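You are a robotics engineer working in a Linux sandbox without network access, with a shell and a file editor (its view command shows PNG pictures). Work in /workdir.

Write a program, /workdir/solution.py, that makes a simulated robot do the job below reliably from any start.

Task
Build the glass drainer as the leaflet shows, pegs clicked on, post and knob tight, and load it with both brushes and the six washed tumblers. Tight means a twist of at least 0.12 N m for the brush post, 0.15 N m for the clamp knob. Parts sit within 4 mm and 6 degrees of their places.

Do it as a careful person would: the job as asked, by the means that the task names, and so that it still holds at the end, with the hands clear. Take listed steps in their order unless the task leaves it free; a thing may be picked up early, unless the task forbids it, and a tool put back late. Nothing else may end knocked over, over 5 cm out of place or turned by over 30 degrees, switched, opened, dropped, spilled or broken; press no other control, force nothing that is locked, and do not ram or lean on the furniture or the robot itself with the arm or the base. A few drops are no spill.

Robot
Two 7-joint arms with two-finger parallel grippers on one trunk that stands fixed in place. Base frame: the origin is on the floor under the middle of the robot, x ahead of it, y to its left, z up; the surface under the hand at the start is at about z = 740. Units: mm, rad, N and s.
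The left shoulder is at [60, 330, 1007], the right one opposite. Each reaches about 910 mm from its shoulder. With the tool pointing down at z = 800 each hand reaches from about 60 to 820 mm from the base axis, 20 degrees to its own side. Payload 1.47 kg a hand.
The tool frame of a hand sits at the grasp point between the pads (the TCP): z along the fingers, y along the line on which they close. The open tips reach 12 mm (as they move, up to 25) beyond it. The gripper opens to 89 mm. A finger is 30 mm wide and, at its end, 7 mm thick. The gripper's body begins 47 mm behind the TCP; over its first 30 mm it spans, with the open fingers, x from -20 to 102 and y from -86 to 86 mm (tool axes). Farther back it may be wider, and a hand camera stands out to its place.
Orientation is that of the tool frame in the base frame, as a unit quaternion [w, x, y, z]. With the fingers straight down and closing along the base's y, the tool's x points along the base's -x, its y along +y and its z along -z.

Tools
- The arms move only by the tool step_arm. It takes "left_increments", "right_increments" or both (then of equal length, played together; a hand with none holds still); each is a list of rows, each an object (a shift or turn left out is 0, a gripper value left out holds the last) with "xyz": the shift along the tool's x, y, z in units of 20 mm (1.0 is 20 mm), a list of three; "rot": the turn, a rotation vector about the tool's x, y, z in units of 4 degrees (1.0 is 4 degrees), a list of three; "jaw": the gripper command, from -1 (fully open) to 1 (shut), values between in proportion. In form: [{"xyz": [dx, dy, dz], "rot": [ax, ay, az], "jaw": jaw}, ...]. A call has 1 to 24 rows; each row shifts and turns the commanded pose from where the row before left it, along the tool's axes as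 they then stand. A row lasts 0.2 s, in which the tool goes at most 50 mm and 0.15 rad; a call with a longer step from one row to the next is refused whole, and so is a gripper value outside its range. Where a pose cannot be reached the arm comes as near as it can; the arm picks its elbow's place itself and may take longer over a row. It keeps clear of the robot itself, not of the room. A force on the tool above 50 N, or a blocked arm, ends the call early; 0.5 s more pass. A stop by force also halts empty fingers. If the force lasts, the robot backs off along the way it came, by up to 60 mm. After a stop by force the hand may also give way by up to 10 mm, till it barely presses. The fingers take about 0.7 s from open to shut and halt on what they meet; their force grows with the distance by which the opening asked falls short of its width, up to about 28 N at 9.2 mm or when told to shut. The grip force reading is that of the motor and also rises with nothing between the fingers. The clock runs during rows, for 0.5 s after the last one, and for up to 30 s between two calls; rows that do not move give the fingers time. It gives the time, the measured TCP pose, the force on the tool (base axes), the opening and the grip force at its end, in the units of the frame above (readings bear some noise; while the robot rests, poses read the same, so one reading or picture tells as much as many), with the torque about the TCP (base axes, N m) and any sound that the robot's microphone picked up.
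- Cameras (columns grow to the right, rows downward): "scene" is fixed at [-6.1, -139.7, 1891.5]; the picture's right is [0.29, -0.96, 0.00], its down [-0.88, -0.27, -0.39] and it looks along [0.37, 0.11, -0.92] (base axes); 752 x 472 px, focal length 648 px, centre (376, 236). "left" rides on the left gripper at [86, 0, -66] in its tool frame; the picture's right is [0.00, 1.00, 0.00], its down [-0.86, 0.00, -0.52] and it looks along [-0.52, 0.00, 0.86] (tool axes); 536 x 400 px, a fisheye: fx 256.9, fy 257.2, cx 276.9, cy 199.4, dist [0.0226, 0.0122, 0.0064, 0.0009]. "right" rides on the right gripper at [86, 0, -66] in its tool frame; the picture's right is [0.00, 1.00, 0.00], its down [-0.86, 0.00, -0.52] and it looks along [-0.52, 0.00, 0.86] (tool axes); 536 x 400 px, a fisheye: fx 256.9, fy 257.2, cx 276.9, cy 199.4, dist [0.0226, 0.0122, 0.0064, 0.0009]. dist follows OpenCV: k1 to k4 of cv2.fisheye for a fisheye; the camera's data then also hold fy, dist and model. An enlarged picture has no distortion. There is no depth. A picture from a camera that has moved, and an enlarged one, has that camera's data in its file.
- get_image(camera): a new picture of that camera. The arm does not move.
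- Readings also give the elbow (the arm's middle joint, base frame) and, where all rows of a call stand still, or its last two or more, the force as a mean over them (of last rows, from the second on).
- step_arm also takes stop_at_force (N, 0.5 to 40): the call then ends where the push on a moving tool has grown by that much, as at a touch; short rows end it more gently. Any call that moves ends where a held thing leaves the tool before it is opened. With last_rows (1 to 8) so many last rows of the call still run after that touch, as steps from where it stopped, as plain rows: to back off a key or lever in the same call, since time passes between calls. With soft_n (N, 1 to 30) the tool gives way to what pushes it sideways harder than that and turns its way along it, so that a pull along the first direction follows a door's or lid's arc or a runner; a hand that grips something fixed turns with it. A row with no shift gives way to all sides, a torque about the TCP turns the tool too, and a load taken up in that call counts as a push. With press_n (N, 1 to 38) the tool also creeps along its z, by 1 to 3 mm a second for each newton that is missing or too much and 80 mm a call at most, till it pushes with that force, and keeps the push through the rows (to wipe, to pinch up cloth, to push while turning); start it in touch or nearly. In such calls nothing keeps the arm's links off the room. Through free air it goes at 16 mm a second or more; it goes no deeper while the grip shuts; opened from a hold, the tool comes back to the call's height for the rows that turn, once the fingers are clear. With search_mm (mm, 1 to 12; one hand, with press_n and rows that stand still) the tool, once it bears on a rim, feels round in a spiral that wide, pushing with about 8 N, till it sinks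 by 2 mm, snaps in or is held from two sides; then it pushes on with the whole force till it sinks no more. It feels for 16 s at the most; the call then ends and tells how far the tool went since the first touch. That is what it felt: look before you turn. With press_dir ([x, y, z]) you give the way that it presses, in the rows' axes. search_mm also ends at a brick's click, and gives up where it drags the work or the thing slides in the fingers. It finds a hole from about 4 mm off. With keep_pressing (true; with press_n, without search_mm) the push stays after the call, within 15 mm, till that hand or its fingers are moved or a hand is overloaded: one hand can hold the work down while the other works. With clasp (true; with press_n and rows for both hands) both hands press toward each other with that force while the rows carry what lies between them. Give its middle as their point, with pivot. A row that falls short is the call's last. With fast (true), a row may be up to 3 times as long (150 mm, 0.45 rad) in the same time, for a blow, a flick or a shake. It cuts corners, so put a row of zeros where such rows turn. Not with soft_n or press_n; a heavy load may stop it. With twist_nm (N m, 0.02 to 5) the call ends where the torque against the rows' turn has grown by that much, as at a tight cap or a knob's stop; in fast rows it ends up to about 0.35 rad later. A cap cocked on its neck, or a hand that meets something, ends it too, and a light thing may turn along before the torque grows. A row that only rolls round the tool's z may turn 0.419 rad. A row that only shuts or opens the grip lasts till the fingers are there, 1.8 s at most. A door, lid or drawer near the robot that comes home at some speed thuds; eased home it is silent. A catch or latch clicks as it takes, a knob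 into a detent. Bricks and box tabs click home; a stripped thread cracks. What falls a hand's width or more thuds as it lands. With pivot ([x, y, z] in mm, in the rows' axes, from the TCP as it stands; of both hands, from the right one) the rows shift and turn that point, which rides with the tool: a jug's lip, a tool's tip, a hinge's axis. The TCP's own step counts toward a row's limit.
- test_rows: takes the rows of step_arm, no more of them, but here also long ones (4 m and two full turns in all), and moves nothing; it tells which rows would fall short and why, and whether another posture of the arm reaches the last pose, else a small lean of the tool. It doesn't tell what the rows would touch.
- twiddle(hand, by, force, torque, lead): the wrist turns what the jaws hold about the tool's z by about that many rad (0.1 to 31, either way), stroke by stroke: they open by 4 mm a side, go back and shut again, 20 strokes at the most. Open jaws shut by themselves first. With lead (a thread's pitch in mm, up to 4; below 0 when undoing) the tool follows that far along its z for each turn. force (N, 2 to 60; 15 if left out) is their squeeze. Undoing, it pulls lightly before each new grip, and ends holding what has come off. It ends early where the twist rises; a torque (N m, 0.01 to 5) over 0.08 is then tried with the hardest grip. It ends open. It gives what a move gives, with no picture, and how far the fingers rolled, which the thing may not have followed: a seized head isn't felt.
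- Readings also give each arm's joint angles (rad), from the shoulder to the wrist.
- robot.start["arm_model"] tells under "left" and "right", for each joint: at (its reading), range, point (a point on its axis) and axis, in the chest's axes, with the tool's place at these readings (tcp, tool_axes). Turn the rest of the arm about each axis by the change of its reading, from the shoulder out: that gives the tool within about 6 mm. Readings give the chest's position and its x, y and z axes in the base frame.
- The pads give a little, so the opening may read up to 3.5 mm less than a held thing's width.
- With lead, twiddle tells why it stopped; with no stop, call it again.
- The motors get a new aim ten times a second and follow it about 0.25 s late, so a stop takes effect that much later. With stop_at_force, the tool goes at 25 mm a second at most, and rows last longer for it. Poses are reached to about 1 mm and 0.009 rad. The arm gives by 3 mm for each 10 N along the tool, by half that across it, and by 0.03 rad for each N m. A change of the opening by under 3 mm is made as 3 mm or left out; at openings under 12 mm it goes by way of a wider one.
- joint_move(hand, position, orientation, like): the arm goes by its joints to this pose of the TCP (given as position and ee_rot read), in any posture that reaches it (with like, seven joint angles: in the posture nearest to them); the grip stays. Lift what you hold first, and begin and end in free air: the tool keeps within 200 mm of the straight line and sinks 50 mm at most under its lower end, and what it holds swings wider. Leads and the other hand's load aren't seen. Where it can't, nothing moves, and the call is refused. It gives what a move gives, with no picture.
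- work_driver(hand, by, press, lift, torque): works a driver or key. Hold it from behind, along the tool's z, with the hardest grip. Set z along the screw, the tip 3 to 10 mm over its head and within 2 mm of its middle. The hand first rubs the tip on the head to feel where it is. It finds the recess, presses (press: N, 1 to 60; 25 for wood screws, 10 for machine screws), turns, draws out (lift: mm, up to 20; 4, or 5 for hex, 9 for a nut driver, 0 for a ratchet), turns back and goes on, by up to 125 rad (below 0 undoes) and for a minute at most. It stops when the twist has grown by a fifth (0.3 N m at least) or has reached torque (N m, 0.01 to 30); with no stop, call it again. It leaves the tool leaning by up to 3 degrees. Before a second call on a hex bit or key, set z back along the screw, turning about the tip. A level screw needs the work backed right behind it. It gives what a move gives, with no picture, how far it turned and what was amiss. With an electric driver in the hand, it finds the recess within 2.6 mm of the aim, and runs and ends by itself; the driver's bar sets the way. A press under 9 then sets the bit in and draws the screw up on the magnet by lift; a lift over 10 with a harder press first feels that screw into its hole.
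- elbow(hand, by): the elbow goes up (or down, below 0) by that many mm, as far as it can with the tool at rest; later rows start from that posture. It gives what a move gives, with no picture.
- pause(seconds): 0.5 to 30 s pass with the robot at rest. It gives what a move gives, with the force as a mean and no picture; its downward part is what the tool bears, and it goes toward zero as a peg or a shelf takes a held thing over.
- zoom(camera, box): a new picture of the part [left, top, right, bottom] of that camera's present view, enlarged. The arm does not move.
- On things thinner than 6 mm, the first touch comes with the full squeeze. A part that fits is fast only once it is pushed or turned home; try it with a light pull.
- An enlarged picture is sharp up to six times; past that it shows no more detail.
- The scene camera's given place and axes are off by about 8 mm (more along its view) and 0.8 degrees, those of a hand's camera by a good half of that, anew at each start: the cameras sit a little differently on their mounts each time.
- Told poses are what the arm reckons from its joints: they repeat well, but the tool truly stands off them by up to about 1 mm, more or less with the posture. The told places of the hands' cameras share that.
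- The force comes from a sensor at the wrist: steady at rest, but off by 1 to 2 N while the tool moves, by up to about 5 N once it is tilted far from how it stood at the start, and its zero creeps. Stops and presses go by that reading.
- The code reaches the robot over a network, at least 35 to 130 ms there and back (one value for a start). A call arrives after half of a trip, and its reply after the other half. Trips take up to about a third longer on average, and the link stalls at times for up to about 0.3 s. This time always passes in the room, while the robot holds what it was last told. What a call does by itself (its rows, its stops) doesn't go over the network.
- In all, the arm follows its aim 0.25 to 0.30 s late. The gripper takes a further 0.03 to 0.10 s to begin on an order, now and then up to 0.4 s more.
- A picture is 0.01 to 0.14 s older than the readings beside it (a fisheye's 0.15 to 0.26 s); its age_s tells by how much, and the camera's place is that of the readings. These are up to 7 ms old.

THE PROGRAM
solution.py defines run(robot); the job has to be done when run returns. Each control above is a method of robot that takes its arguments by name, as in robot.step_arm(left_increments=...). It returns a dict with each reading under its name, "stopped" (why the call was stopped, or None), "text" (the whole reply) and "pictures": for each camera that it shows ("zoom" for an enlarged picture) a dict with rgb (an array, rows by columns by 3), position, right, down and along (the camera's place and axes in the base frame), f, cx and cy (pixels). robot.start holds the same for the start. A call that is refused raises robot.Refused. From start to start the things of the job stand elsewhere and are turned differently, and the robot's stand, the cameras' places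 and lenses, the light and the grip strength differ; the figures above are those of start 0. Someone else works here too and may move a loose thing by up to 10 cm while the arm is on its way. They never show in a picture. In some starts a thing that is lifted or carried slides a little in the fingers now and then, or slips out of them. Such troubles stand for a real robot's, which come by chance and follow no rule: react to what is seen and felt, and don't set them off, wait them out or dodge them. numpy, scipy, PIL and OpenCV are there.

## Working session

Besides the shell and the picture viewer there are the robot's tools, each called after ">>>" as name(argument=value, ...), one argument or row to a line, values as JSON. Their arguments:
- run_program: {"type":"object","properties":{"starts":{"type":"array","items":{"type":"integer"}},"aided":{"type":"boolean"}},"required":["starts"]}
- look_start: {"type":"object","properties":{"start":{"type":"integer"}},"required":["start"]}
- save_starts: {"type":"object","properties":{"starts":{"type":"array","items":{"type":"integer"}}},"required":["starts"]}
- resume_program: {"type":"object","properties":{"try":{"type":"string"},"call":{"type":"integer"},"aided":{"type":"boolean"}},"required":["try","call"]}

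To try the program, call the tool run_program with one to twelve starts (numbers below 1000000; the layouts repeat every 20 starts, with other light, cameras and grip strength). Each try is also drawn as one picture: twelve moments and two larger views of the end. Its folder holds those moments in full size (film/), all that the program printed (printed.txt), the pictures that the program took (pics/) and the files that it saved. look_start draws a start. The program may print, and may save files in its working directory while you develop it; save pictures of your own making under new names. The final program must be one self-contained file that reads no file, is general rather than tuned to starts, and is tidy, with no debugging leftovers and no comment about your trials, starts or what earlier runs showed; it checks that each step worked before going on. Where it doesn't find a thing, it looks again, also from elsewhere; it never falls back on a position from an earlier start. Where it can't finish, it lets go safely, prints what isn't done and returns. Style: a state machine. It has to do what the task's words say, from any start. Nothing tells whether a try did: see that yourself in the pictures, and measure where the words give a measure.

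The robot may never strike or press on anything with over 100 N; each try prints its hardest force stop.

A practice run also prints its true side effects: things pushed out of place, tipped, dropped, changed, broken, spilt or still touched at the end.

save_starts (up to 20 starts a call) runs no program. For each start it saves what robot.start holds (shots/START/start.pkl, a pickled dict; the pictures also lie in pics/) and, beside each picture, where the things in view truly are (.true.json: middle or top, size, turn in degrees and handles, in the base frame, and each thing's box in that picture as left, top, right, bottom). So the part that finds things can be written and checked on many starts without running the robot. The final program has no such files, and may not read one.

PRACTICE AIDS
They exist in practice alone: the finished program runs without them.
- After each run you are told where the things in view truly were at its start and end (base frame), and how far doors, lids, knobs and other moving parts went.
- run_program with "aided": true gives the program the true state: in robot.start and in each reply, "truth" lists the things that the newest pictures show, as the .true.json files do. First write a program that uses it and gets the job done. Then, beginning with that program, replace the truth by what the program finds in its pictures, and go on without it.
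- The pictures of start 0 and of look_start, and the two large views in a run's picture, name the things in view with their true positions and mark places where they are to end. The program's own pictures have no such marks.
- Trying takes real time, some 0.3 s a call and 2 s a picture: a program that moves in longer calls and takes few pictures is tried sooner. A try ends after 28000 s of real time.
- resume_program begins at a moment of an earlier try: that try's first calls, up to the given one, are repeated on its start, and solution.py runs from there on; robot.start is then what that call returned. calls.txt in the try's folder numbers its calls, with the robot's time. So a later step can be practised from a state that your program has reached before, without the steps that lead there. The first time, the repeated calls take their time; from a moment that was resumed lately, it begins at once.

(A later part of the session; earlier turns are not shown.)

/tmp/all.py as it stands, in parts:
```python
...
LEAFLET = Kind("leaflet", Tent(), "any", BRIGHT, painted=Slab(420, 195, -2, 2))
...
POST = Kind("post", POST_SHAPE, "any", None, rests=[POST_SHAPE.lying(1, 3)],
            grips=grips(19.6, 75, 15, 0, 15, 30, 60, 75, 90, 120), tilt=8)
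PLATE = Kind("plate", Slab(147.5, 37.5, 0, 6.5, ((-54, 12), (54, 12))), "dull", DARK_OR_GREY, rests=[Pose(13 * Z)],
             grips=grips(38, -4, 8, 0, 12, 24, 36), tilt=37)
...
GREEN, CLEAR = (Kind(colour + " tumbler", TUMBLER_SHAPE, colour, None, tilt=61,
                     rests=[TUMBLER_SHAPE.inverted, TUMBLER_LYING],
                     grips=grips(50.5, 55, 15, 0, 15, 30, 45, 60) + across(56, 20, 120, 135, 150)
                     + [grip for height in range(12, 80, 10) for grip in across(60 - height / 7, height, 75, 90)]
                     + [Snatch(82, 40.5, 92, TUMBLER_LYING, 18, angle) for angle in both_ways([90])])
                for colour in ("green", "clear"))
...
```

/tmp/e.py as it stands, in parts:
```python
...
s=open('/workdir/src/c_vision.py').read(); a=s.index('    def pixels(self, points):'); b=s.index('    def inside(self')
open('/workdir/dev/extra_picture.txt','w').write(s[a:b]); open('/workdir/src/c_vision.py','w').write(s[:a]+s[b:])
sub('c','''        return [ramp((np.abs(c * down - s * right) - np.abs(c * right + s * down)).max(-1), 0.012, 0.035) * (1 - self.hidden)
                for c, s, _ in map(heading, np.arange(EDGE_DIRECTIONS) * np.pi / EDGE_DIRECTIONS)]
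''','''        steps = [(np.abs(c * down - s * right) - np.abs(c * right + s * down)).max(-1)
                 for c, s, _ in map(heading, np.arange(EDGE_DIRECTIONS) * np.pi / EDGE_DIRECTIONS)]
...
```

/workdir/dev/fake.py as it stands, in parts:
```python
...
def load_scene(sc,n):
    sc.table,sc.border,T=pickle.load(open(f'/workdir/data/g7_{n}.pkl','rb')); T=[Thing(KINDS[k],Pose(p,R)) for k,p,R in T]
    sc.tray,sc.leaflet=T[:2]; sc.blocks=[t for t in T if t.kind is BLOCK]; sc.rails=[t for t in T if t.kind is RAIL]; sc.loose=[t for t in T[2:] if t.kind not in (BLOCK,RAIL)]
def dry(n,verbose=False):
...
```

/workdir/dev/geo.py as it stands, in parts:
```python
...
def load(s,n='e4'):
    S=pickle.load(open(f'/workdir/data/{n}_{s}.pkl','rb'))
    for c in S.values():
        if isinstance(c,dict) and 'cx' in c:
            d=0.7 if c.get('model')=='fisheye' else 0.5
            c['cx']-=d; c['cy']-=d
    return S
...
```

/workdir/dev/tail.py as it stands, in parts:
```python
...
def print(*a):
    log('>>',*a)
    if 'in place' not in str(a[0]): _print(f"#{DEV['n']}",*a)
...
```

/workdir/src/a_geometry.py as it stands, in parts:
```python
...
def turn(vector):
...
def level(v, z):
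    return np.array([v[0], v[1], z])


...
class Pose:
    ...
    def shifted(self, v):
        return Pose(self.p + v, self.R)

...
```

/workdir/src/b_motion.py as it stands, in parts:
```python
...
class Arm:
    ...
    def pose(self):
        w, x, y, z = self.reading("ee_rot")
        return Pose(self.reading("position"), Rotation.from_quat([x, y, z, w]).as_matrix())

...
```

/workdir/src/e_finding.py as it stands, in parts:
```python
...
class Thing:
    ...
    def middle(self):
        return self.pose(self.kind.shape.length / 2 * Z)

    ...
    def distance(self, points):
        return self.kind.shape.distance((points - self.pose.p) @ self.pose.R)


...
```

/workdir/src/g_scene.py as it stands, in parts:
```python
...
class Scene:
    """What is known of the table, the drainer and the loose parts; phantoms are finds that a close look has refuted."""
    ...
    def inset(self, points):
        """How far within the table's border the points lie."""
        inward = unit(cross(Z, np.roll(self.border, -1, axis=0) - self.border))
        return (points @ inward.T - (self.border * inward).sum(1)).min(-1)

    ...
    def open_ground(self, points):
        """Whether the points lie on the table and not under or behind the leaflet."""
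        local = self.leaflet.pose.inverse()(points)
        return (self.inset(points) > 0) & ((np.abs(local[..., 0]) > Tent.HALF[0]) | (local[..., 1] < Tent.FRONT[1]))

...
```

View /workdir/runs/046_start73/film.png

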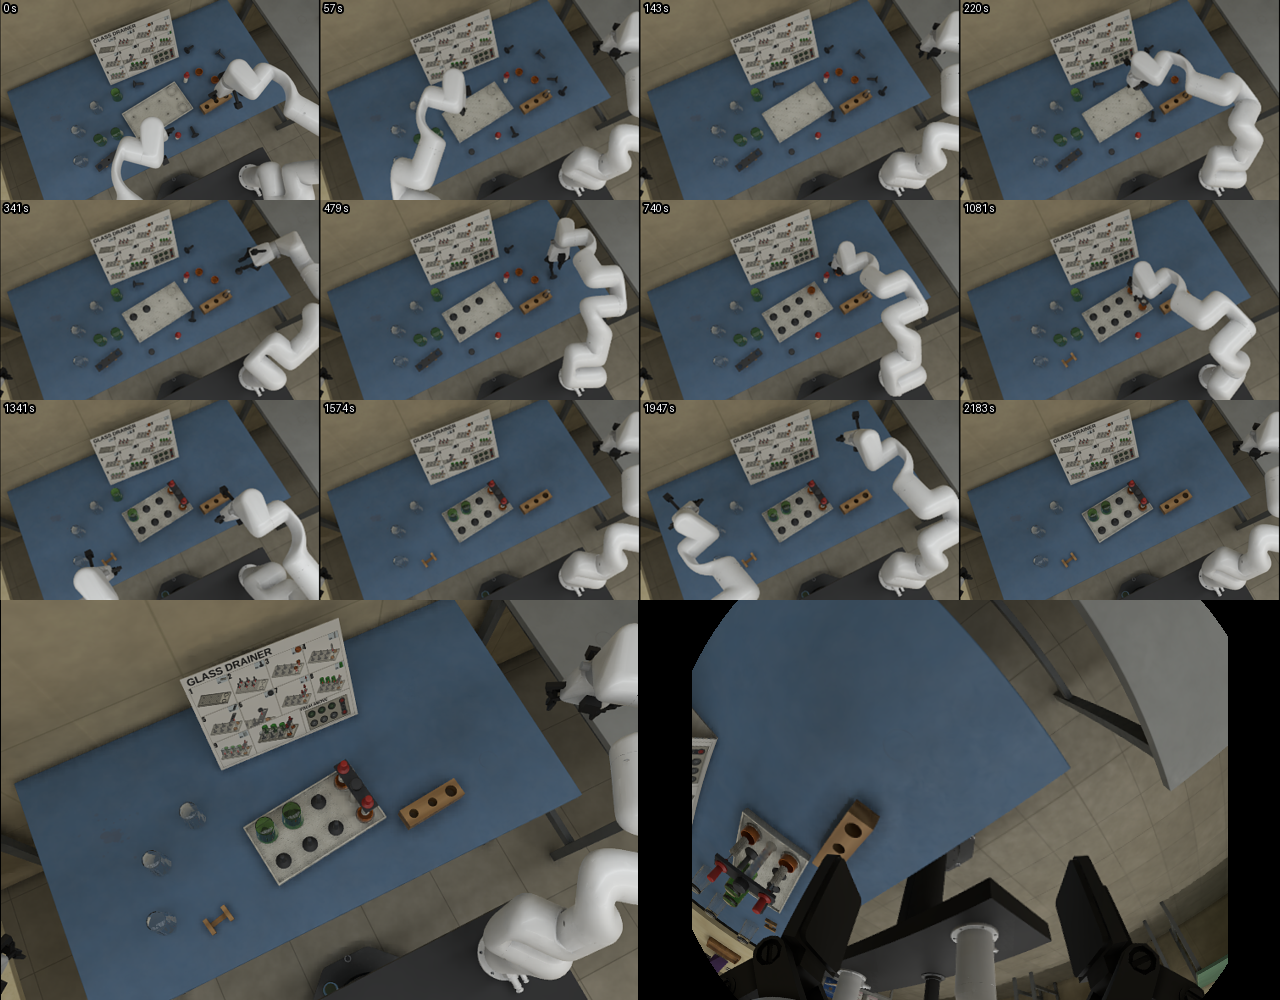

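```bash
cd /workdir; awk '$2>1270 && $2<1365' runs/046_start73/calls.txt | tr '\n' ';'; echo; ls runs/046_start73/film; cat runs/046_start73/pics/$(ls runs/046_start73/pics | grep json | tail -1) | head -c 700
```

```text
533 1273.0 s step_arm;534 1274.1 s step_arm;535 1275.6 s step_arm;536 1277.1 s step_arm;537 1278.8 s step_arm;538 1280.5 s step_arm;539 1281.8 s pause;540 1282.0 s get_image;541 1286.0 s step_arm;542 1290.3 s step_arm;543 1291.6 s pause;544 1291.8 s get_image;545 1293.3 s step_arm;546 1295.8 s step_arm;547 1297.6 s step_arm;548 1302.9 s step_arm;549 1304.3 s pause;550 1304.4 s zoom;551 1304.6 s get_image;552 1306.2 s step_arm;553 1310.8 s step_arm;554 1312.3 s step_arm;555 1313.8 s step_arm;556 1315.5 s step_arm;557 1317.6 s step_arm;558 1318.9 s pause;559 1319.0 s get_image;560 1322.2 s step_arm;561 1323.6 s pause;562 1323.7 s get_image;563 1325.2 s step_arm;564 1327.7 s step_arm;565 1329.6 s step_arm;566 1331.3 s step_arm;567 1332.8 s step_arm;568 1336.2 s step_arm;569 1339.3 s step_arm;570 1340.6 s pause;571 1340.8 s get_image;572 1340.9 s get_image;573 1342.8 s step_arm;574 1344.1 s pause;575 1344.3 s get_image;576 1344.4 s get_image;577 1346.7 s step_arm;578 1348.0 s pause;579 1348.2 s get_image;580 1348.3 s get_image;581 1351.0 s step_arm;582 1352.4 s pause;583 1352.5 s get_image;584 1352.7 s get_image;585 1355.0 s step_arm;586 1361.2 s step_arm;587 1362.6 s pause;588 1362.7 s get_image;589 1362.9 s get_image;590 1364.8 s step_arm;
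00_0s.png
01_57s.png
02_143s.png
03_220s.png
04_341s.png
05_479s.png
06_740s.png
07_1081s.png
08_1341s.png
09_1574s.png
10_1947s.png
11_2183s.png
{"position": [512.6, 189.8, 1184.3], "right": [-0.0017, -1.0, -0.0021], "down": [-0.9975, 0.0019, -0.0698], "along": [0.0698, 0.0019, -0.9975], "f": 256.9, "cx": 276.9, "cy": 199.4, "fy": 257.2, "dist": [0.0226, 0.0122, 0.0064, 0.0009], "model": "fisheye", "age_s": 0.22}
```

```bash
cd /workdir; rm -f tmp/*.png; python - <<'E'
import cv2,numpy as np,glob
d='/workdir/runs/046_start73/'
ims=[]
for f in ['pics/562_left.png','pics/571_left.png','pics/575_left.png','pics/583_left.png','pics/588_left.png','film/08_1341s.png']:
    im=cv2.imread(d+f); im=cv2.resize(im,(536,400)) if 'film' not in f else cv2.resize(im[100:472,0:500],(536,400))
    im=(255*(im/255)**0.7).astype(np.uint8); cv2.putText(im,f,(5,15),0,0.5,(255,255,255),1); ims.append(im)
cv2.imwrite('tmp/a.png',np.vstack([np.hstack(ims[:3]),np.hstack(ims[3:])]))
E
```

```text
[ WARN:0@0.015] global loadsave.cpp:275 findDecoder imread_('/workdir/runs/046_start73/pics/562_left.png'): can't open/read file: check file path/integrity
Traceback (most recent call last):
  File "<stdin>", line 5, in <module>
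cv2.error: OpenCV(4.12.0) /io/opencv/modules/imgproc/src/resize.cpp:4208: error: (-215:Assertion failed) !ssize.empty() in function 'resize'
```

View /workdir/tmp/a.png

```text
The path /workdir/tmp/a.png does not exist. Please provide a valid path.
```

```bash
cd /workdir; ls runs/046_start73/pics | grep png | awk -F_ '$1>535 && $1<640' | tr '\n' ' '
```

```text
552_right.png 555_right.png 561_zoom.png 562_right.png 571_right.png 574_right.png 580_zoom.png 581_right.png 591_right.png 595_left.png 601_zoom.png 602_left.png 610_left.png 613_left.png 623_left.png 624_right.png 627_left.png 628_right.png 631_left.png 632_right.png 635_left.png 636_right.png 
```

```bash
cd /workdir; rm -f tmp/*.png; ls runs/046_start73/pics | grep png | awk -F_ '$1>635 && $1<680' | tr '\n' ' '; python - <<'E'
import cv2,numpy as np,glob
d='/workdir/runs/046_start73/'
ims=[]
for f in ['pics/613_left.png','pics/623_left.png','pics/627_left.png','pics/635_left.png','pics/641_left.png','film/08_1341s.png']:
    im=cv2.imread(d+f)
    if im is None: im=np.zeros((400,536,3),np.uint8)
    im=cv2.resize(im,(536,400)) if 'film' not in f else cv2.resize(im[100:472,0:500],(536,400))
    im=(255*(im/255)**0.7).astype(np.uint8); cv2.putText(im,f,(5,15),0,0.5,(255,255,255),1); ims.append(im)
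cv2.imwrite('tmp/a.png',np.vstack([np.hstack(ims[:3]),np.hstack(ims[3:])]))
E
```

```text
636_right.png 640_left.png 641_right.png 644_left.png 645_right.png 648_left.png 649_right.png 652_left.png 653_right.png 657_left.png 660_left.png 663_left.png 670_left.png 676_zoom.png 677_left.png [ WARN:0@1.173] global loadsave.cpp:275 findDecoder imread_('/workdir/runs/046_start73/pics/641_left.png'): can't open/read file: check file path/integrity
```

View /workdir/tmp/a.png

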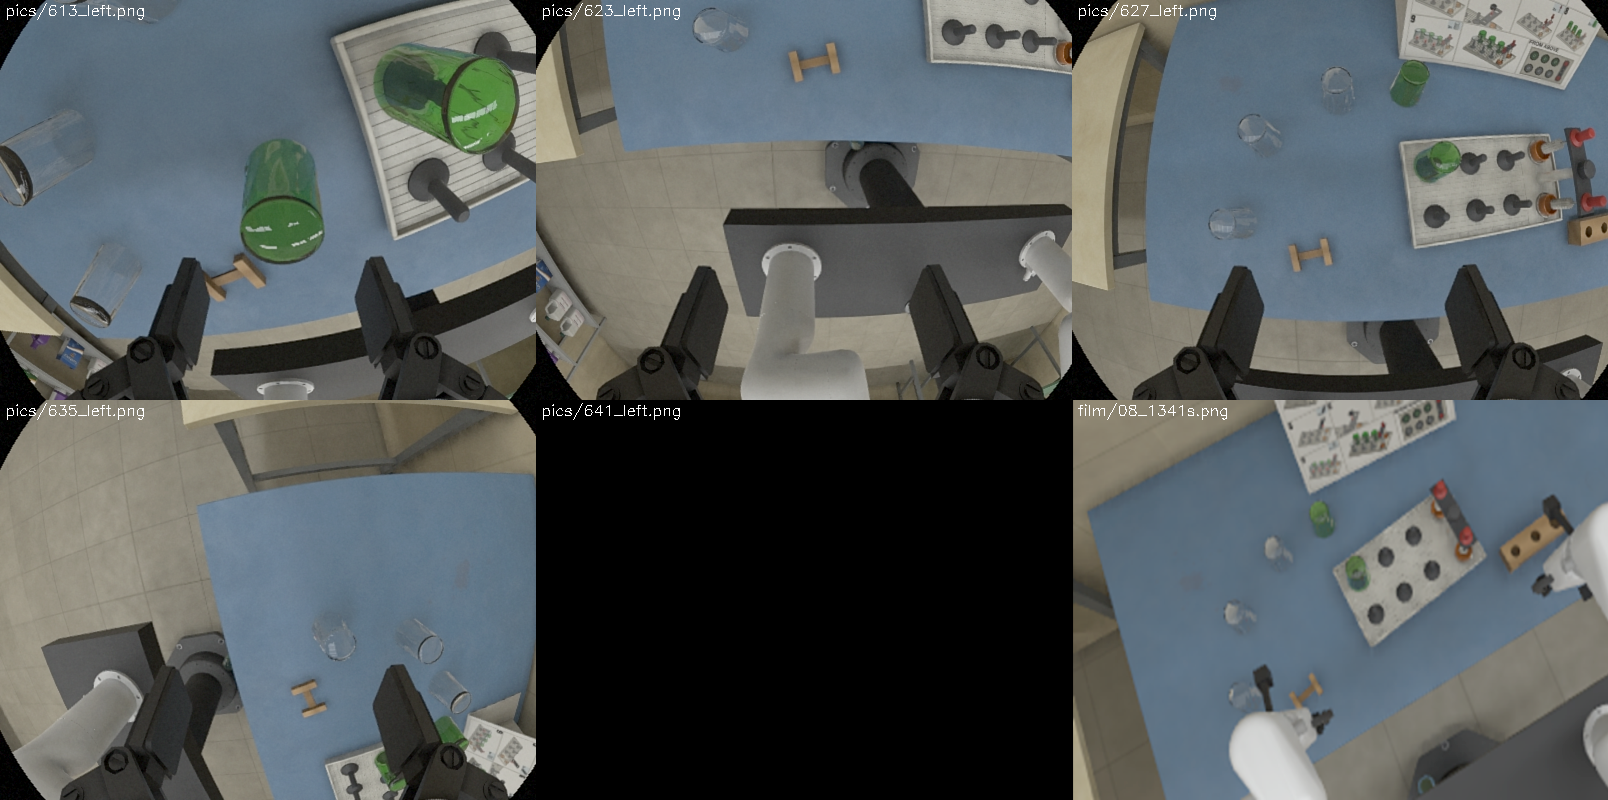

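```bash
cd /workdir; rm -f tmp/*.png; python - <<'E'
import cv2,numpy as np,glob
d='/workdir/runs/046_start73/film/'
ims=[]
for f in ['07_1081s.png','08_1341s.png','11_2183s.png']:
    im=cv2.imread(d+f); h,w=im.shape[:2]; im=cv2.resize(im[int(h*0.82):,int(w*0.36):int(w*0.58)],None,fx=3,fy=3,interpolation=cv2.INTER_CUBIC)
    im=(255*(im/255)**0.55).astype(np.uint8); cv2.putText(im,f,(5,15),0,0.5,(255,255,255),1); ims.append(im)
cv2.imwrite('tmp/a.png',np.hstack(ims))
E
for f in runs/0{26,27,39,41,44}_*/log.txt; do awk -v F=$f '/^== carry/{k=$NF; if($(NF-1)~/green|clear/) k=$(NF-1)} /!! setback.*(held thing left|slipped out)/{print F, k; p=1} p&&/found/{print "     ", substr($0,1,230); p=0}' $f; done; head -c 2500 runs/046_start80/calls.txt | tr '\n' ';' | cut -c 700-2400
```

```text
runs/026_start42/log.txt peg
         found pos(416,-333,746):1.00/0.56 kno(295,251,740):0.87/1.00 peg_(657,-197,761):0.75/0.93 bru(524,-175,740):0.79/0.87 bru(267,-224,740):0.71/0.94 peg_(690,-313,761):0.72/0.92 peg_(574,-368,761):0.71/0.93 pla(334,377,753):0.74/0
runs/026_start55/log.txt peg
         found pos(502,-374,746):1.00/0.68 kno(497,103,740):0.89/1.00 cup(648,-495,740):0.87/0.90 bru(575,-243,740):0.81/0.94 cup(679,-287,740):0.87/0.86 peg_(525,-81,761):0.75/0.94 bru(451,-9,740):0.72/0.97 peg_(414,-341,761):0.72/0.93
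runs/026_start56/log.txt green
         found gre_(582,498,770):0.72/0.77 gre(589,188,740):0.63/0.81 cle(456,408,740):0.62/0.64 cle(554,277,740):0.59/0.61 cle(571,356,740):0.53/0.59 blo(380,-360,740):0.88/0.75
runs/027_start58/log.txt peg
         found pos(380,-270,746):1.00/0.70 kno(285,470,740):0.87/1.00 cup(290,88,740):0.85/0.88 bru(445,-172,740):0.77/0.93 peg_(296,-273,761):0.71/0.97 pla(371,449,753):0.76/0.87 cup(296,205,740):0.77/0.85 peg_(288,-117,761):0.71/0.89 
runs/041_start48/log.txt clear
         found cle(751,473,740):0.59/0.69 cle_(739,345,769):0.67/0.61 blo(476,-243,740):0.93/0.94
runs/041_start48/log.txt clear
         found cle_(734,350,769):0.69/0.68 cle(750,491,740):0.54/0.64 blo(476,-243,740):0.93/0.97
runs/041_start49/log.txt peg
         found pos(431,-320,746):1.00/0.67 bru(550,-323,740):0.82/0.94 cup(571,-222,740):0.85/0.90 pla(385,313,753):0.77/0.86 peg_(397,-446,761):0.74/0.87 peg_(673,-201,761):0.73/0.88 bru(333,-34,740):0.70/0.90 peg_(661,-42,761):0.70/0.
runs/041_start49/log.txt peg
         found pos(431,-320,746):1.00/0.60 cup(571,-222,740):0.84/0.90 bru(550,-323,740):0.82/0.91 peg_(673,-201,761):0.72/0.96 pla(385,313,753):0.78/0.86 bru(333,-34,740):0.70/0.93 peg_(352,-443,761):0.72/0.88 peg_(660,-41,761):0.70/0.
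runs/041_start50/log.txt clear
         found cle(720,371,740):0.62/0.72 cle(706,471,740):0.58/0.66 blo(469,-253,740):0.90/0.90
runs/041_start53/log.txt peg
         found pos(485,-417,746):1.00/0.64 kno(393,67,740):0.84/1.00 cup(675,-361,740):0.88/0.88 peg(581,-514,740):0.72/0.99 peg_(820,-359,761):0.74/0.95 pla(450,281,753):0.79/0.88 cup(595,-417,740):0.86/0.78 bru(662,-270,740):0.72/0.92
runs/041_start53/log.txt green
         found gre(552,190,740):0.70/0.80 gre(748,107,740):0.66/0.81 cle(502,408,740):0.60/0.63 cle(652,366,740):0.57/0.65 cle(728,232,740):0.53/0.63 blo(480,-357,740):0.87/0.88
runs/044_start54/log.txt peg
         found pos(330,-359,746):1.00/0.73 kno(242,224,740):0.86/1.00 bru(477,-198,740):0.82/0.86 peg_(603,-257,761):0.74/0.94 cup(229,-174,740):0.84/0.83 cup(226,-78,740):0.81/0.86 peg_(468,-304,761):0.73/0.94 peg_(418,-151,761):0.78/0
oom;40 82.1 s step_arm;41 117.6 s step_arm;42 118.9 s pause;43 119.0 s get_image;44 120.1 s step_arm;45 123.0 s step_arm;46 124.3 s step_arm;47 129.9 s step_arm;48 133.7 s step_arm;49 135.0 s pause;50 135.1 s zoom;51 136.1 s step_arm;52 137.8 s step_arm;53 138.9 s step_arm;54 140.5 s step_arm;55 147.0 s step_arm;56 148.4 s step_arm;57 149.7 s pause;58 149.8 s get_image;59 150.7 s step_arm;60 153.6 s step_arm;61 154.7 s step_arm;62 160.2 s step_arm;63 161.5 s step_arm;64 162.8 s pause;65 162.8 s zoom;66 163.1 s get_image;67 164.0 s step_arm;68 164.6 s step_arm;69 165.8 s step_arm;70 171.3 s step_arm;71 172.4 s step_arm;72 173.8 s joint_move;73 176.7 s step_arm;74 178.0 s pause;75 178.1 s get_image;76 178.2 s get_image;77 180.1 s step_arm;78 181.4 s pause;79 181.5 s get_image;80 181.6 s get_image;81 184.0 s step_arm;82 185.3 s pause;83 185.4 s get_image;84 185.6 s get_image;85 188.2 s step_arm;86 189.5 s pause;87 189.6 s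 get_image;88 189.7 s get_image;89 192.0 s step_arm;90 208.8 s step_arm;91 210.0 s pause;92 210.1 s get_image;93 210.2 s get_image;94 212.1 s step_arm;95 213.4 s pause;96 213.5 s get_image;97 213.7 s get_image;98 216.2 s step_arm;99 217.5 s pause;100 217.6 s get_image;101 217.7 s get_image;102 220.4 s step_arm;103 221.7 s pause;104 221.8 s get_image;105 221.9 s get_image;106 224.2 s step_arm;107 229.3 s step_arm;108 230.6 s pause;109 230.7 s get_image;110 236.1 s step_arm;111 237.4 s pause;112 237.5 s get_image;113 240.8 s step_arm;114 242.1 s pause;115 242.2 s get_image;116 277.7 s step_arm;117 278.8 s step_arm;118 280.8 s joint_move;119 286.4 s step_arm;120 289.1 s step_arm;121 290.4 s pause;122 290.5 s get_image;123 292.0 s step_arm;124 294.9 s step_arm;12
```

View /workdir/tmp/a.png

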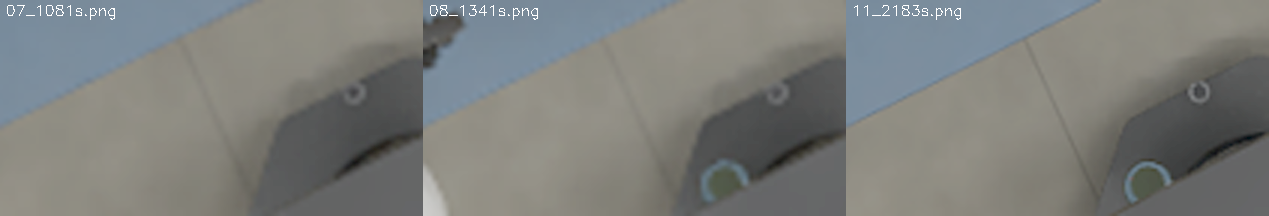

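```bash
cd /workdir; for f in runs/026_start56 runs/041_start48 runs/041_start50 runs/041_start53; do echo "--- $f"; awk '/plan /{pl=$0} /^== carry/{k=$0} /  #/{last=$0} /!! setback.*(held thing left|slipped out)/&&k~/tumbler/{print pl; print substr(last,1,150); print substr($0,1,100); p=1} p&&/heard/{print substr($0,1,160)} p&&/found/{print substr($0,1,200); p=0}' $f/log.txt; python - <<E
import pickle,numpy as np
M=pickle.load(open('$f/meta.pkl','rb')); t=M['states'][-1][2]['things'][0]; print('tray',t[1].round(),np.degrees(np.arctan2(t[2][1,0],t[2][0,0])).round())
E
done; python - <<'E'
import json
for n in ['613_left','610_left','602_left']:
    print(n,json.load(open(f'/workdir/runs/046_start73/pics/{n}.json'))['position'])
E
```

```text
--- runs/026_start56
   plan left pitch 0 [550.4 490.  740.3] -> [540.7 -11.5 751.3] slot
  #576 t1174 24 L  [550.7 489.9 932.4] w 30.0 F [-0.2 -0.6  2.5]  stopped in row 7  heard: thud
!! setback the left arm did not get there: stopped in row 7 (left hand): the held thing left the too
   found gre_(582,498,770):0.72/0.77 gre(589,188,740):0.63/0.81 cle(456,408,740):0.62/0.64 cle(554,277,740):0.59/0.61 cle(571,356,740):0.53/0.59 blo(380,-360,740):0.88/0.75
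tray [496. -54. 741.] -92.0
--- runs/041_start48
   plan left pitch 0 [724.1 337.1 739.9] -> [557.5  93.2 750.7] slot
  #588 t1270 24 L  [722.6 337.9 923. ] w 13.3 F [ 0.9 -0.1  0.2]  stopped in row 5  
!! setback the left arm did not get there: stopped in row 5 (left hand): the held thing left the too
   found cle(751,473,740):0.59/0.69 cle_(739,345,769):0.67/0.61 blo(476,-243,740):0.93/0.94
   plan left pitch 15 [750.8 473.4 739.9] -> [557.5  93.1 751.1] slot
  #614 t1306 24 L  [748.5 476.7 926.3] w 0.0 F [ 1.2  0.  -0.2]  stopped in row 5  
!! setback the left arm did not get there: stopped in row 5 (left hand): the held thing left the too
   found cle_(734,350,769):0.69/0.68 cle(750,491,740):0.54/0.64 blo(476,-243,740):0.93/0.97
tray [600.  50. 740.] -90.0
--- runs/041_start50
   plan left pitch 0 [698.5 483.2 740.1] -> [519.9  78.1 750.8] slot
  #570 t1266 24 L  [699.4 483.9 923.9] w 13.2 F [0.7 0.6 0.7]  stopped in row 5  
!! setback the left arm did not get there: stopped in row 5 (left hand): the held thing left the too
   found cle(720,371,740):0.62/0.72 cle(706,471,740):0.58/0.66 blo(469,-253,740):0.90/0.90
tray [560.  31. 740.] -95.0
--- runs/041_start53
   plan left pitch 0 [553.2 190.9 740.1] -> [610.  -7. 751.] slot
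  #534 t1154 22 L  [552.4 190.5 912.1] w 2.1 F [-0.6 -0.1  0. ]  stopped in row 5  
!! setback the left arm did not get there: stopped in row 5 (left hand): the held thing left the too
   found gre(552,190,740):0.70/0.80 gre(748,107,740):0.66/0.81 cle(502,408,740):0.60/0.63 cle(652,366,740):0.57/0.65 cle(728,232,740):0.53/0.63 blo(480,-357,740):0.87/0.88
tray [572. -54. 740.] -84.0
613_left [635.3, 164.2, 937.6]
610_left [664.2, 49.3, 1039.0]
602_left [677.7, 41.9, 976.8]
```

```bash
cd /workdir/dev; cat fake.py; ls ../data | head -50 | tr '\n' ' '
```

```text
from lib import *
import time,types
KINDS={k.name:k for k in (TRAY,LEAFLET,BLOCK,RAIL,PEG,CUP,POST,PLATE,KNOB,BRUSH,GREEN,CLEAR)}
class Kin(FakeRobot):
    def __init__(s,n):
        super().__init__(n); s.r=dict(s.start); l=Link(s); s.A={h:Arm(l,h) for h in('left','right')}; s.aim={h:s.A[h].pose for h in s.A}; s.q={h:s.A[h].joints for h in s.A}; s.rows=0; s.slack=9
    def out(s,text=''):
        for h in s.A:
            x,y,z,w=Rotation.from_matrix(s.aim[h].R).as_quat(); s.r.update({h+'_position':s.aim[h].p,h+'_ee_rot':[w,x,y,z],h+'_joint angles':s.q[h]})
        return dict(s.r,stopped=None,text=text)
    def step_arm(s,**k):
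        for h in s.A:
            for row in k.get(h+'_increments',[]):
                s.aim[h]=s.aim[h]@Pose(np.array(row.get('xyz',[0,0,0]))*20,turn(np.array(row.get('rot',[0,0,0]))*4*DEG)); s.rows+=1
                s.q[h],short=s.A[h].chain.solve(s.q[h],s.aim[h]); s.slack=min(s.slack,s.A[h].chain.slack(s.q[h]))
                if 'jaw' in row: s.r[h+'_width']=(1-row['jaw'])/2*89
        return s.out()
    def joint_move(s,hand,position,orientation,like):
        w,x,y,z=orientation; s.aim[hand]=Pose(position,Rotation.from_quat([x,y,z,w]).as_matrix()); s.q[hand]=np.array(like); return s.out()
def load_scene(sc,n):
    sc.table,sc.border,T=pickle.load(open(f'/workdir/data/g7_{n}.pkl','rb')); T=[Thing(KINDS[k],Pose(p,R)) for k,p,R in T]
    sc.tray,sc.leaflet=T[:2]; sc.blocks=[t for t in T if t.kind is BLOCK]; sc.rails=[t for t in T if t.kind is RAIL]; sc.loose=[t for t in T[2:] if t.kind not in (BLOCK,RAIL)]
def dry(n,verbose=False):
    rb=Kin(n); J=Job(rb); sc=J.scene; t0=time.time()
    for h in J.hands: J.park(h)
    load_scene(sc,n); log=[]; worst=(0,'')
    for i in range(34):
        try:
            rb.slack=9
            if J.choose()!=J.approach: break
            h,take,goal=J.hand,J.take,J.goal; th=take.thing; gp=goal.pose(take.held)
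            tag=f"{th.kind.name[:3]}{h.name[0].upper()}{take.grip.pitch/DEG:.0f}"+('' if goal.slot else '^' if goal.part.axis[2]>0.8 else '_')
            c2=J.planner.rate(h,gp,take.grip.width+LET_GO,25); take.cost=J.planner.rate(h,take.pose,take.opening,25); log.append(tag.replace('R0','R').replace('L0','L'))
            worst=max(worst,(round(take.cost),tag+' take'),(round(c2),tag+' put'))
            if verbose: print(tag,th.pose.p,round(take.cost),'->',gp.p,round(c2),'lean',round(lean_of(take.pose)/DEG),round(lean_of(gp)/DEG),f'{time.time()-t0:.0f}')
            J.travel(h,take.pose.shifted(rise_over(th,take.pose)*Z),take.opening); h.move(take.pose); h.grip(take.grip.width)
            sc.loose.remove(th); h.load,h.load_width=Thing(th.kind,take.held),take.grip.width
            J.travel(h,gp.shifted(goal.approach*Z))
            if goal.slot: h.move(gp); J.slot.fast=J.slot.kind in (PEG,POST,KNOB); J.release(); (J.slot.kind in (POST,KNOB)) and log.append("rg"+J.planner.regrip(J.slot).hand.name[0]); pose=J.planner.viewpoint(h,sc.seat(J.slot).p,300,bearing(h.aim.R[:,0]),10*DEG); pose and J.travel(h,pose,89); log[-1]+='' if pose else '?'
            else: J.set_down()
            tw=h.twist(h.joints,h.aim); log[-1]+=f'(tw{tw:.1f})' if tw>1.3 else ''
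            if rb.slack<0.05: log[-1]+=f'(slack{rb.slack:.2f})'
        except Setback as e:
            log.append(f'!!{e}!!'); break
    print(n,f't{time.time()-t0:.0f} rows{rb.rows}',' '.join(log),worst,flush=True)
    return J
if __name__=='__main__':
    for n in sys.argv[1:]: dry(int(n),len(sys.argv)==2)
c7_0.pkl c7_1.pkl c7_10.pkl c7_11.pkl c7_12.pkl c7_13.pkl c7_14.pkl c7_15.pkl c7_16.pkl c7_17.pkl c7_18.pkl c7_19.pkl c7_2.pkl c7_3.pkl c7_4.pkl c7_5.pkl c7_6.pkl c7_7.pkl c7_8.pkl c7_9.pkl e4_0.pkl e4_1.pkl e4_10.pkl e4_11.pkl e4_12.pkl e4_13.pkl e4_14.pkl e4_15.pkl e4_16.pkl e4_17.pkl e4_18.pkl e4_19.pkl e4_2.pkl e4_3.pkl e4_4.pkl e4_5.pkl e4_6.pkl e4_7.pkl e4_8.pkl e4_9.pkl e5_0.pkl e5_20.pkl e6_20.pkl e7_0.pkl e7_1.pkl e7_10.pkl e7_11.pkl e7_12.pkl e7_13.pkl e7_14.pkl 
```

```bash
cd /workdir/dev; cat > rnd.py <<'E'
import fake
from fake import *
ALL=[]
for n in range(20):
    sc=Scene(740); load_scene(sc,n); ALL.append(sc)
def gap(a,b): return min(a.distance(b.skin).min(),b.distance(a.skin).min())
_load=fake.load_scene
def shuffled(sc,n):
    _load(sc,n%20); rng=np.random.default_rng(n)
    movers=[t for t in sc.loose if t.kind not in (POST,PLATE)]; sc.loose=[t for t in sc.loose if t not in movers]
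    for t in sorted(movers,key=lambda t:t.kind not in (GREEN,CLEAR)):
        pool=[o.middle for s in ALL for o in s.loose if o.kind.shape is t.kind.shape]
        for _ in range(3000):
            m=level(pool[rng.integers(len(pool))]+15*rng.normal(size=3),t.middle[2]); T=Thing(t.kind,Pose(m,turn(rng.uniform(0,7)*Z))@t.pose.shifted(-t.middle))
            if sc.open_ground(T.skin).all() and sc.inset(T.skin).min()>EDGE and all(gap(T,o)>(LEAF if o.kind is LEAFLET else GAP) for o in sc.things): break
        else: print('no place',t.kind.name)
        sc.loose.append(T)
GAP,LEAF,EDGE=28,35,12
if __name__=='__main__':
    if len(sys.argv)==1:
        G=[[min(gap(t,o) for o in s.things if o is not t and o.kind is not LEAFLET) for t in s.loose if t.kind not in (POST,PLATE)] for s in ALL]
        print('gaps',np.percentile(np.concatenate(G),[0,2,10,25,50,75]))
        print('leaflet',np.sort([min(gap(t,s.leaflet) for t in s.loose) for s in ALL]))
        print('edge',np.sort([min(s.inset(t.skin).min() for t in s.loose) for s in ALL]))
    else:
        fake.load_scene=shuffled
        for n in sys.argv[1:]: dry(int(n),len(sys.argv)==2)
E
python rnd.py
```

```text
gaps [14.87 24.5  30.99 35.21 43.57 57.51]
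leaflet [21.16 25.08 26.45 29.9  32.86 33.29 34.45 36.49 37.08 37.19 37.25 38.55 41.98 43.27 46.51 49.6  59.49 71.49 72.54 84.86]
edge [-19.44  -7.25  -1.36  12.8   17.25  19.31  20.6   20.65  20.88  26.31  29.18  32.4   33.52  34.5   35.86  36.56  37.21  42.82  45.43  50.66]
```

```bash
cd /workdir/dev; sed -i 's/^GAP,LEAF,EDGE=.*/GAP,LEAF,EDGE=25,25,12/' rnd.py; export OMP_NUM_THREADS=1; (timeout 560 python rnd.py $(seq 100 117) > ../tmp/r1.txt 2>&1 & timeout 560 python rnd.py $(seq 118 135) > ../tmp/r2.txt 2>&1; wait); cat ../tmp/r[12].txt | awk '{n=gsub(/ /," "); print $1,$2,$3,"n="n, ($0~/!!/? $0 : ""), ($0~/slack/?"slack":""), $(NF-2),$(NF-1),$NF}' | cut -c1-330
```

```text
100 t12 rows691 n=22 100 t12 rows691 pegR78^ pegR pegR78^ pegR pegR78^ pegR(tw1.3) pegR78^ pegR pegR78^ !!there is no way for the right hand!! (116, 'pegR78^ take')  (116, 'pegR78^ take')
101 t21 rows1923 n=33   (95, 'pegR85^ take')
102 t24 rows1932 n=34   (87, 'pegR85^ take')
103 t19 rows1895 n=33   (122, 'pegR85^ take')
104 t24 rows1859 n=34   (98, 'plaR12 take')
105 t28 rows1994 n=35   (121, 'pegR85^ take')
106 t24 rows2170 n=33   (99, 'pegR78^ take')
107 t24 rows1988 n=35   (98, 'pegR78^ take')
Traceback (most recent n=4   recent call last):
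File "/workdir/dev/rnd.py", line n=7   27, in <module>
for n in n=8   in sys.argv[1:]: dry(int(n),len(sys.argv)==2)awk: cmd. line:1: (FILENAME=- FNR=12) fatal: attempt to access field -1
```

```bash
cd /workdir; tail -22 tmp/r1.txt | cut -c1-200; cat > dev/sm.py <<'E'
import sys
for f in sys.argv[1:]:
    for l in open(f):
        if not l[:1].isdigit(): print(l.rstrip()[:160]); continue
        if '!!' in l or 'slack' in l or l.count('cle')<3 or int(l.rsplit('(',1)[1].split(',')[0])>150: print(l.rstrip()[:420])
        else: print(l.split()[0],end=' ')
print()
E
python dev/sm.py tmp/r2.txt
```

```text
100 t12 rows691 pegR78^ pegR pegR78^ pegR pegR78^ pegR(tw1.3) pegR78^ pegR pegR78^ !!there is no way for the right hand!! (116, 'pegR78^ take')
101 t21 rows1923 pegL85^ pegL pegR78^ pegR pegR85^ pegR pegR78^ pegR pegR85^ pegR pegR-105_ pegR85^ pegR cupR-15 cupR-15 posR rgr plaR knoR rgr bruR bruR greL greL greL cleL cleL cleL15 (95, 'pegR85^ 
102 t24 rows1932 pegR78^ pegR pegR78^ pegR pegR85^ pegR pegR85^ pegR pegR120_ pegR78^ pegR pegR120_ pegR85^ pegR cupR cupR posR rgr plaL-36 knoR rgr bruR bruR greL greL greL cleL cleL cleL15 (87, 'peg
103 t19 rows1895 pegR78^ pegR12 pegR85^ pegR pegR78^ pegR pegR85^ pegR pegR85^ pegR pegR78^ pegR cupR cupR posR rgr plaR12 knoL^ knoR rgr bruR bruR greL greL greL15 cleL cleL cleL15 (122, 'pegR85^ tak
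104 t24 rows1859 pegL85^ pegL pegR78^ pegR pegR78^ pegR pegR78^ pegR pegR120_ pegR85^ pegR pegR-135_ pegR78^ pegR cupR15 cupR-15 posR rgr plaR12 knoR rgr bruR bruR greL greL greL cleL cleL cleL15 (98,
105 t28 rows1994 pegR85^ pegL pegR85^ pegR pegR85^ pegR pegR85^ pegR pegR95_ pegR78^ pegR pegR105_ pegR78^ pegR cupR cupR15 posR rgr plaR knoL^ knoR rgr bruR bruR greL greL greL15 cleL cleL cleL15 (12
106 t24 rows2170 pegR78^ pegR pegR78^ pegR pegR85^ pegR pegR78^ pegR pegR78^ pegR pegR-120_ pegR78^ pegR cupL cupR posR rgl plaR knoL rgl bruR bruL greL greL greL cleL cleL cleL (99, 'pegR78^ take')
107 t24 rows1988 pegR85^ pegL pegR78^ pegR pegR78^ pegR pegR-105_ pegR78^ pegR pegR120_ pegR78^ pegR pegR120_ pegR78^ pegR cupR cupR-15 posR rgr plaR knoR rgr bruR bruR greL greL greL cleL cleL cleL15
Traceback (most recent call last):
  File "/workdir/dev/rnd.py", line 27, in <module>
    for n in sys.argv[1:]: dry(int(n),len(sys.argv)==2)
                           ~~~^^^^^^^^^^^^^^^^^^^^^^^^^
  File "/workdir/dev/fake.py", line 34, in dry
    worst=max(worst,(round(take.cost),tag+' take'),(round(c2),tag+' put'))
                                                    ~~~~~^^^^
OverflowError: cannot convert float infinity to integer
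118 119 120 121 122 123 124 125 126 t22 rows2101 pegR85^(slack0.05) pegR pegR78^ pegR pegR85^ pegR pegR78^ pegR pegR105_ pegR78^ pegR pegR-105_ pegR78^ pegR cupR cupL-15 posR rgl plaR knoL rgl bruR-15 bruR-15 greL greL greL cleL cleL cleL (87, 'pegR78^ take')
127 128 Traceback (most recent call last):
  File "/workdir/dev/rnd.py", line 27, in <module>
    for n in sys.argv[1:]: dry(int(n),len(sys.argv)==2)
                           ~~~^^^^^^^^^^^^^^^^^^^^^^^^^
  File "/workdir/dev/fake.py", line 34, in dry
    worst=max(worst,(round(take.cost),tag+' take'),(round(c2),tag+' put'))
                     ~~~~~^^^^^^^^^^^
OverflowError: cannot convert float infinity to integer
```

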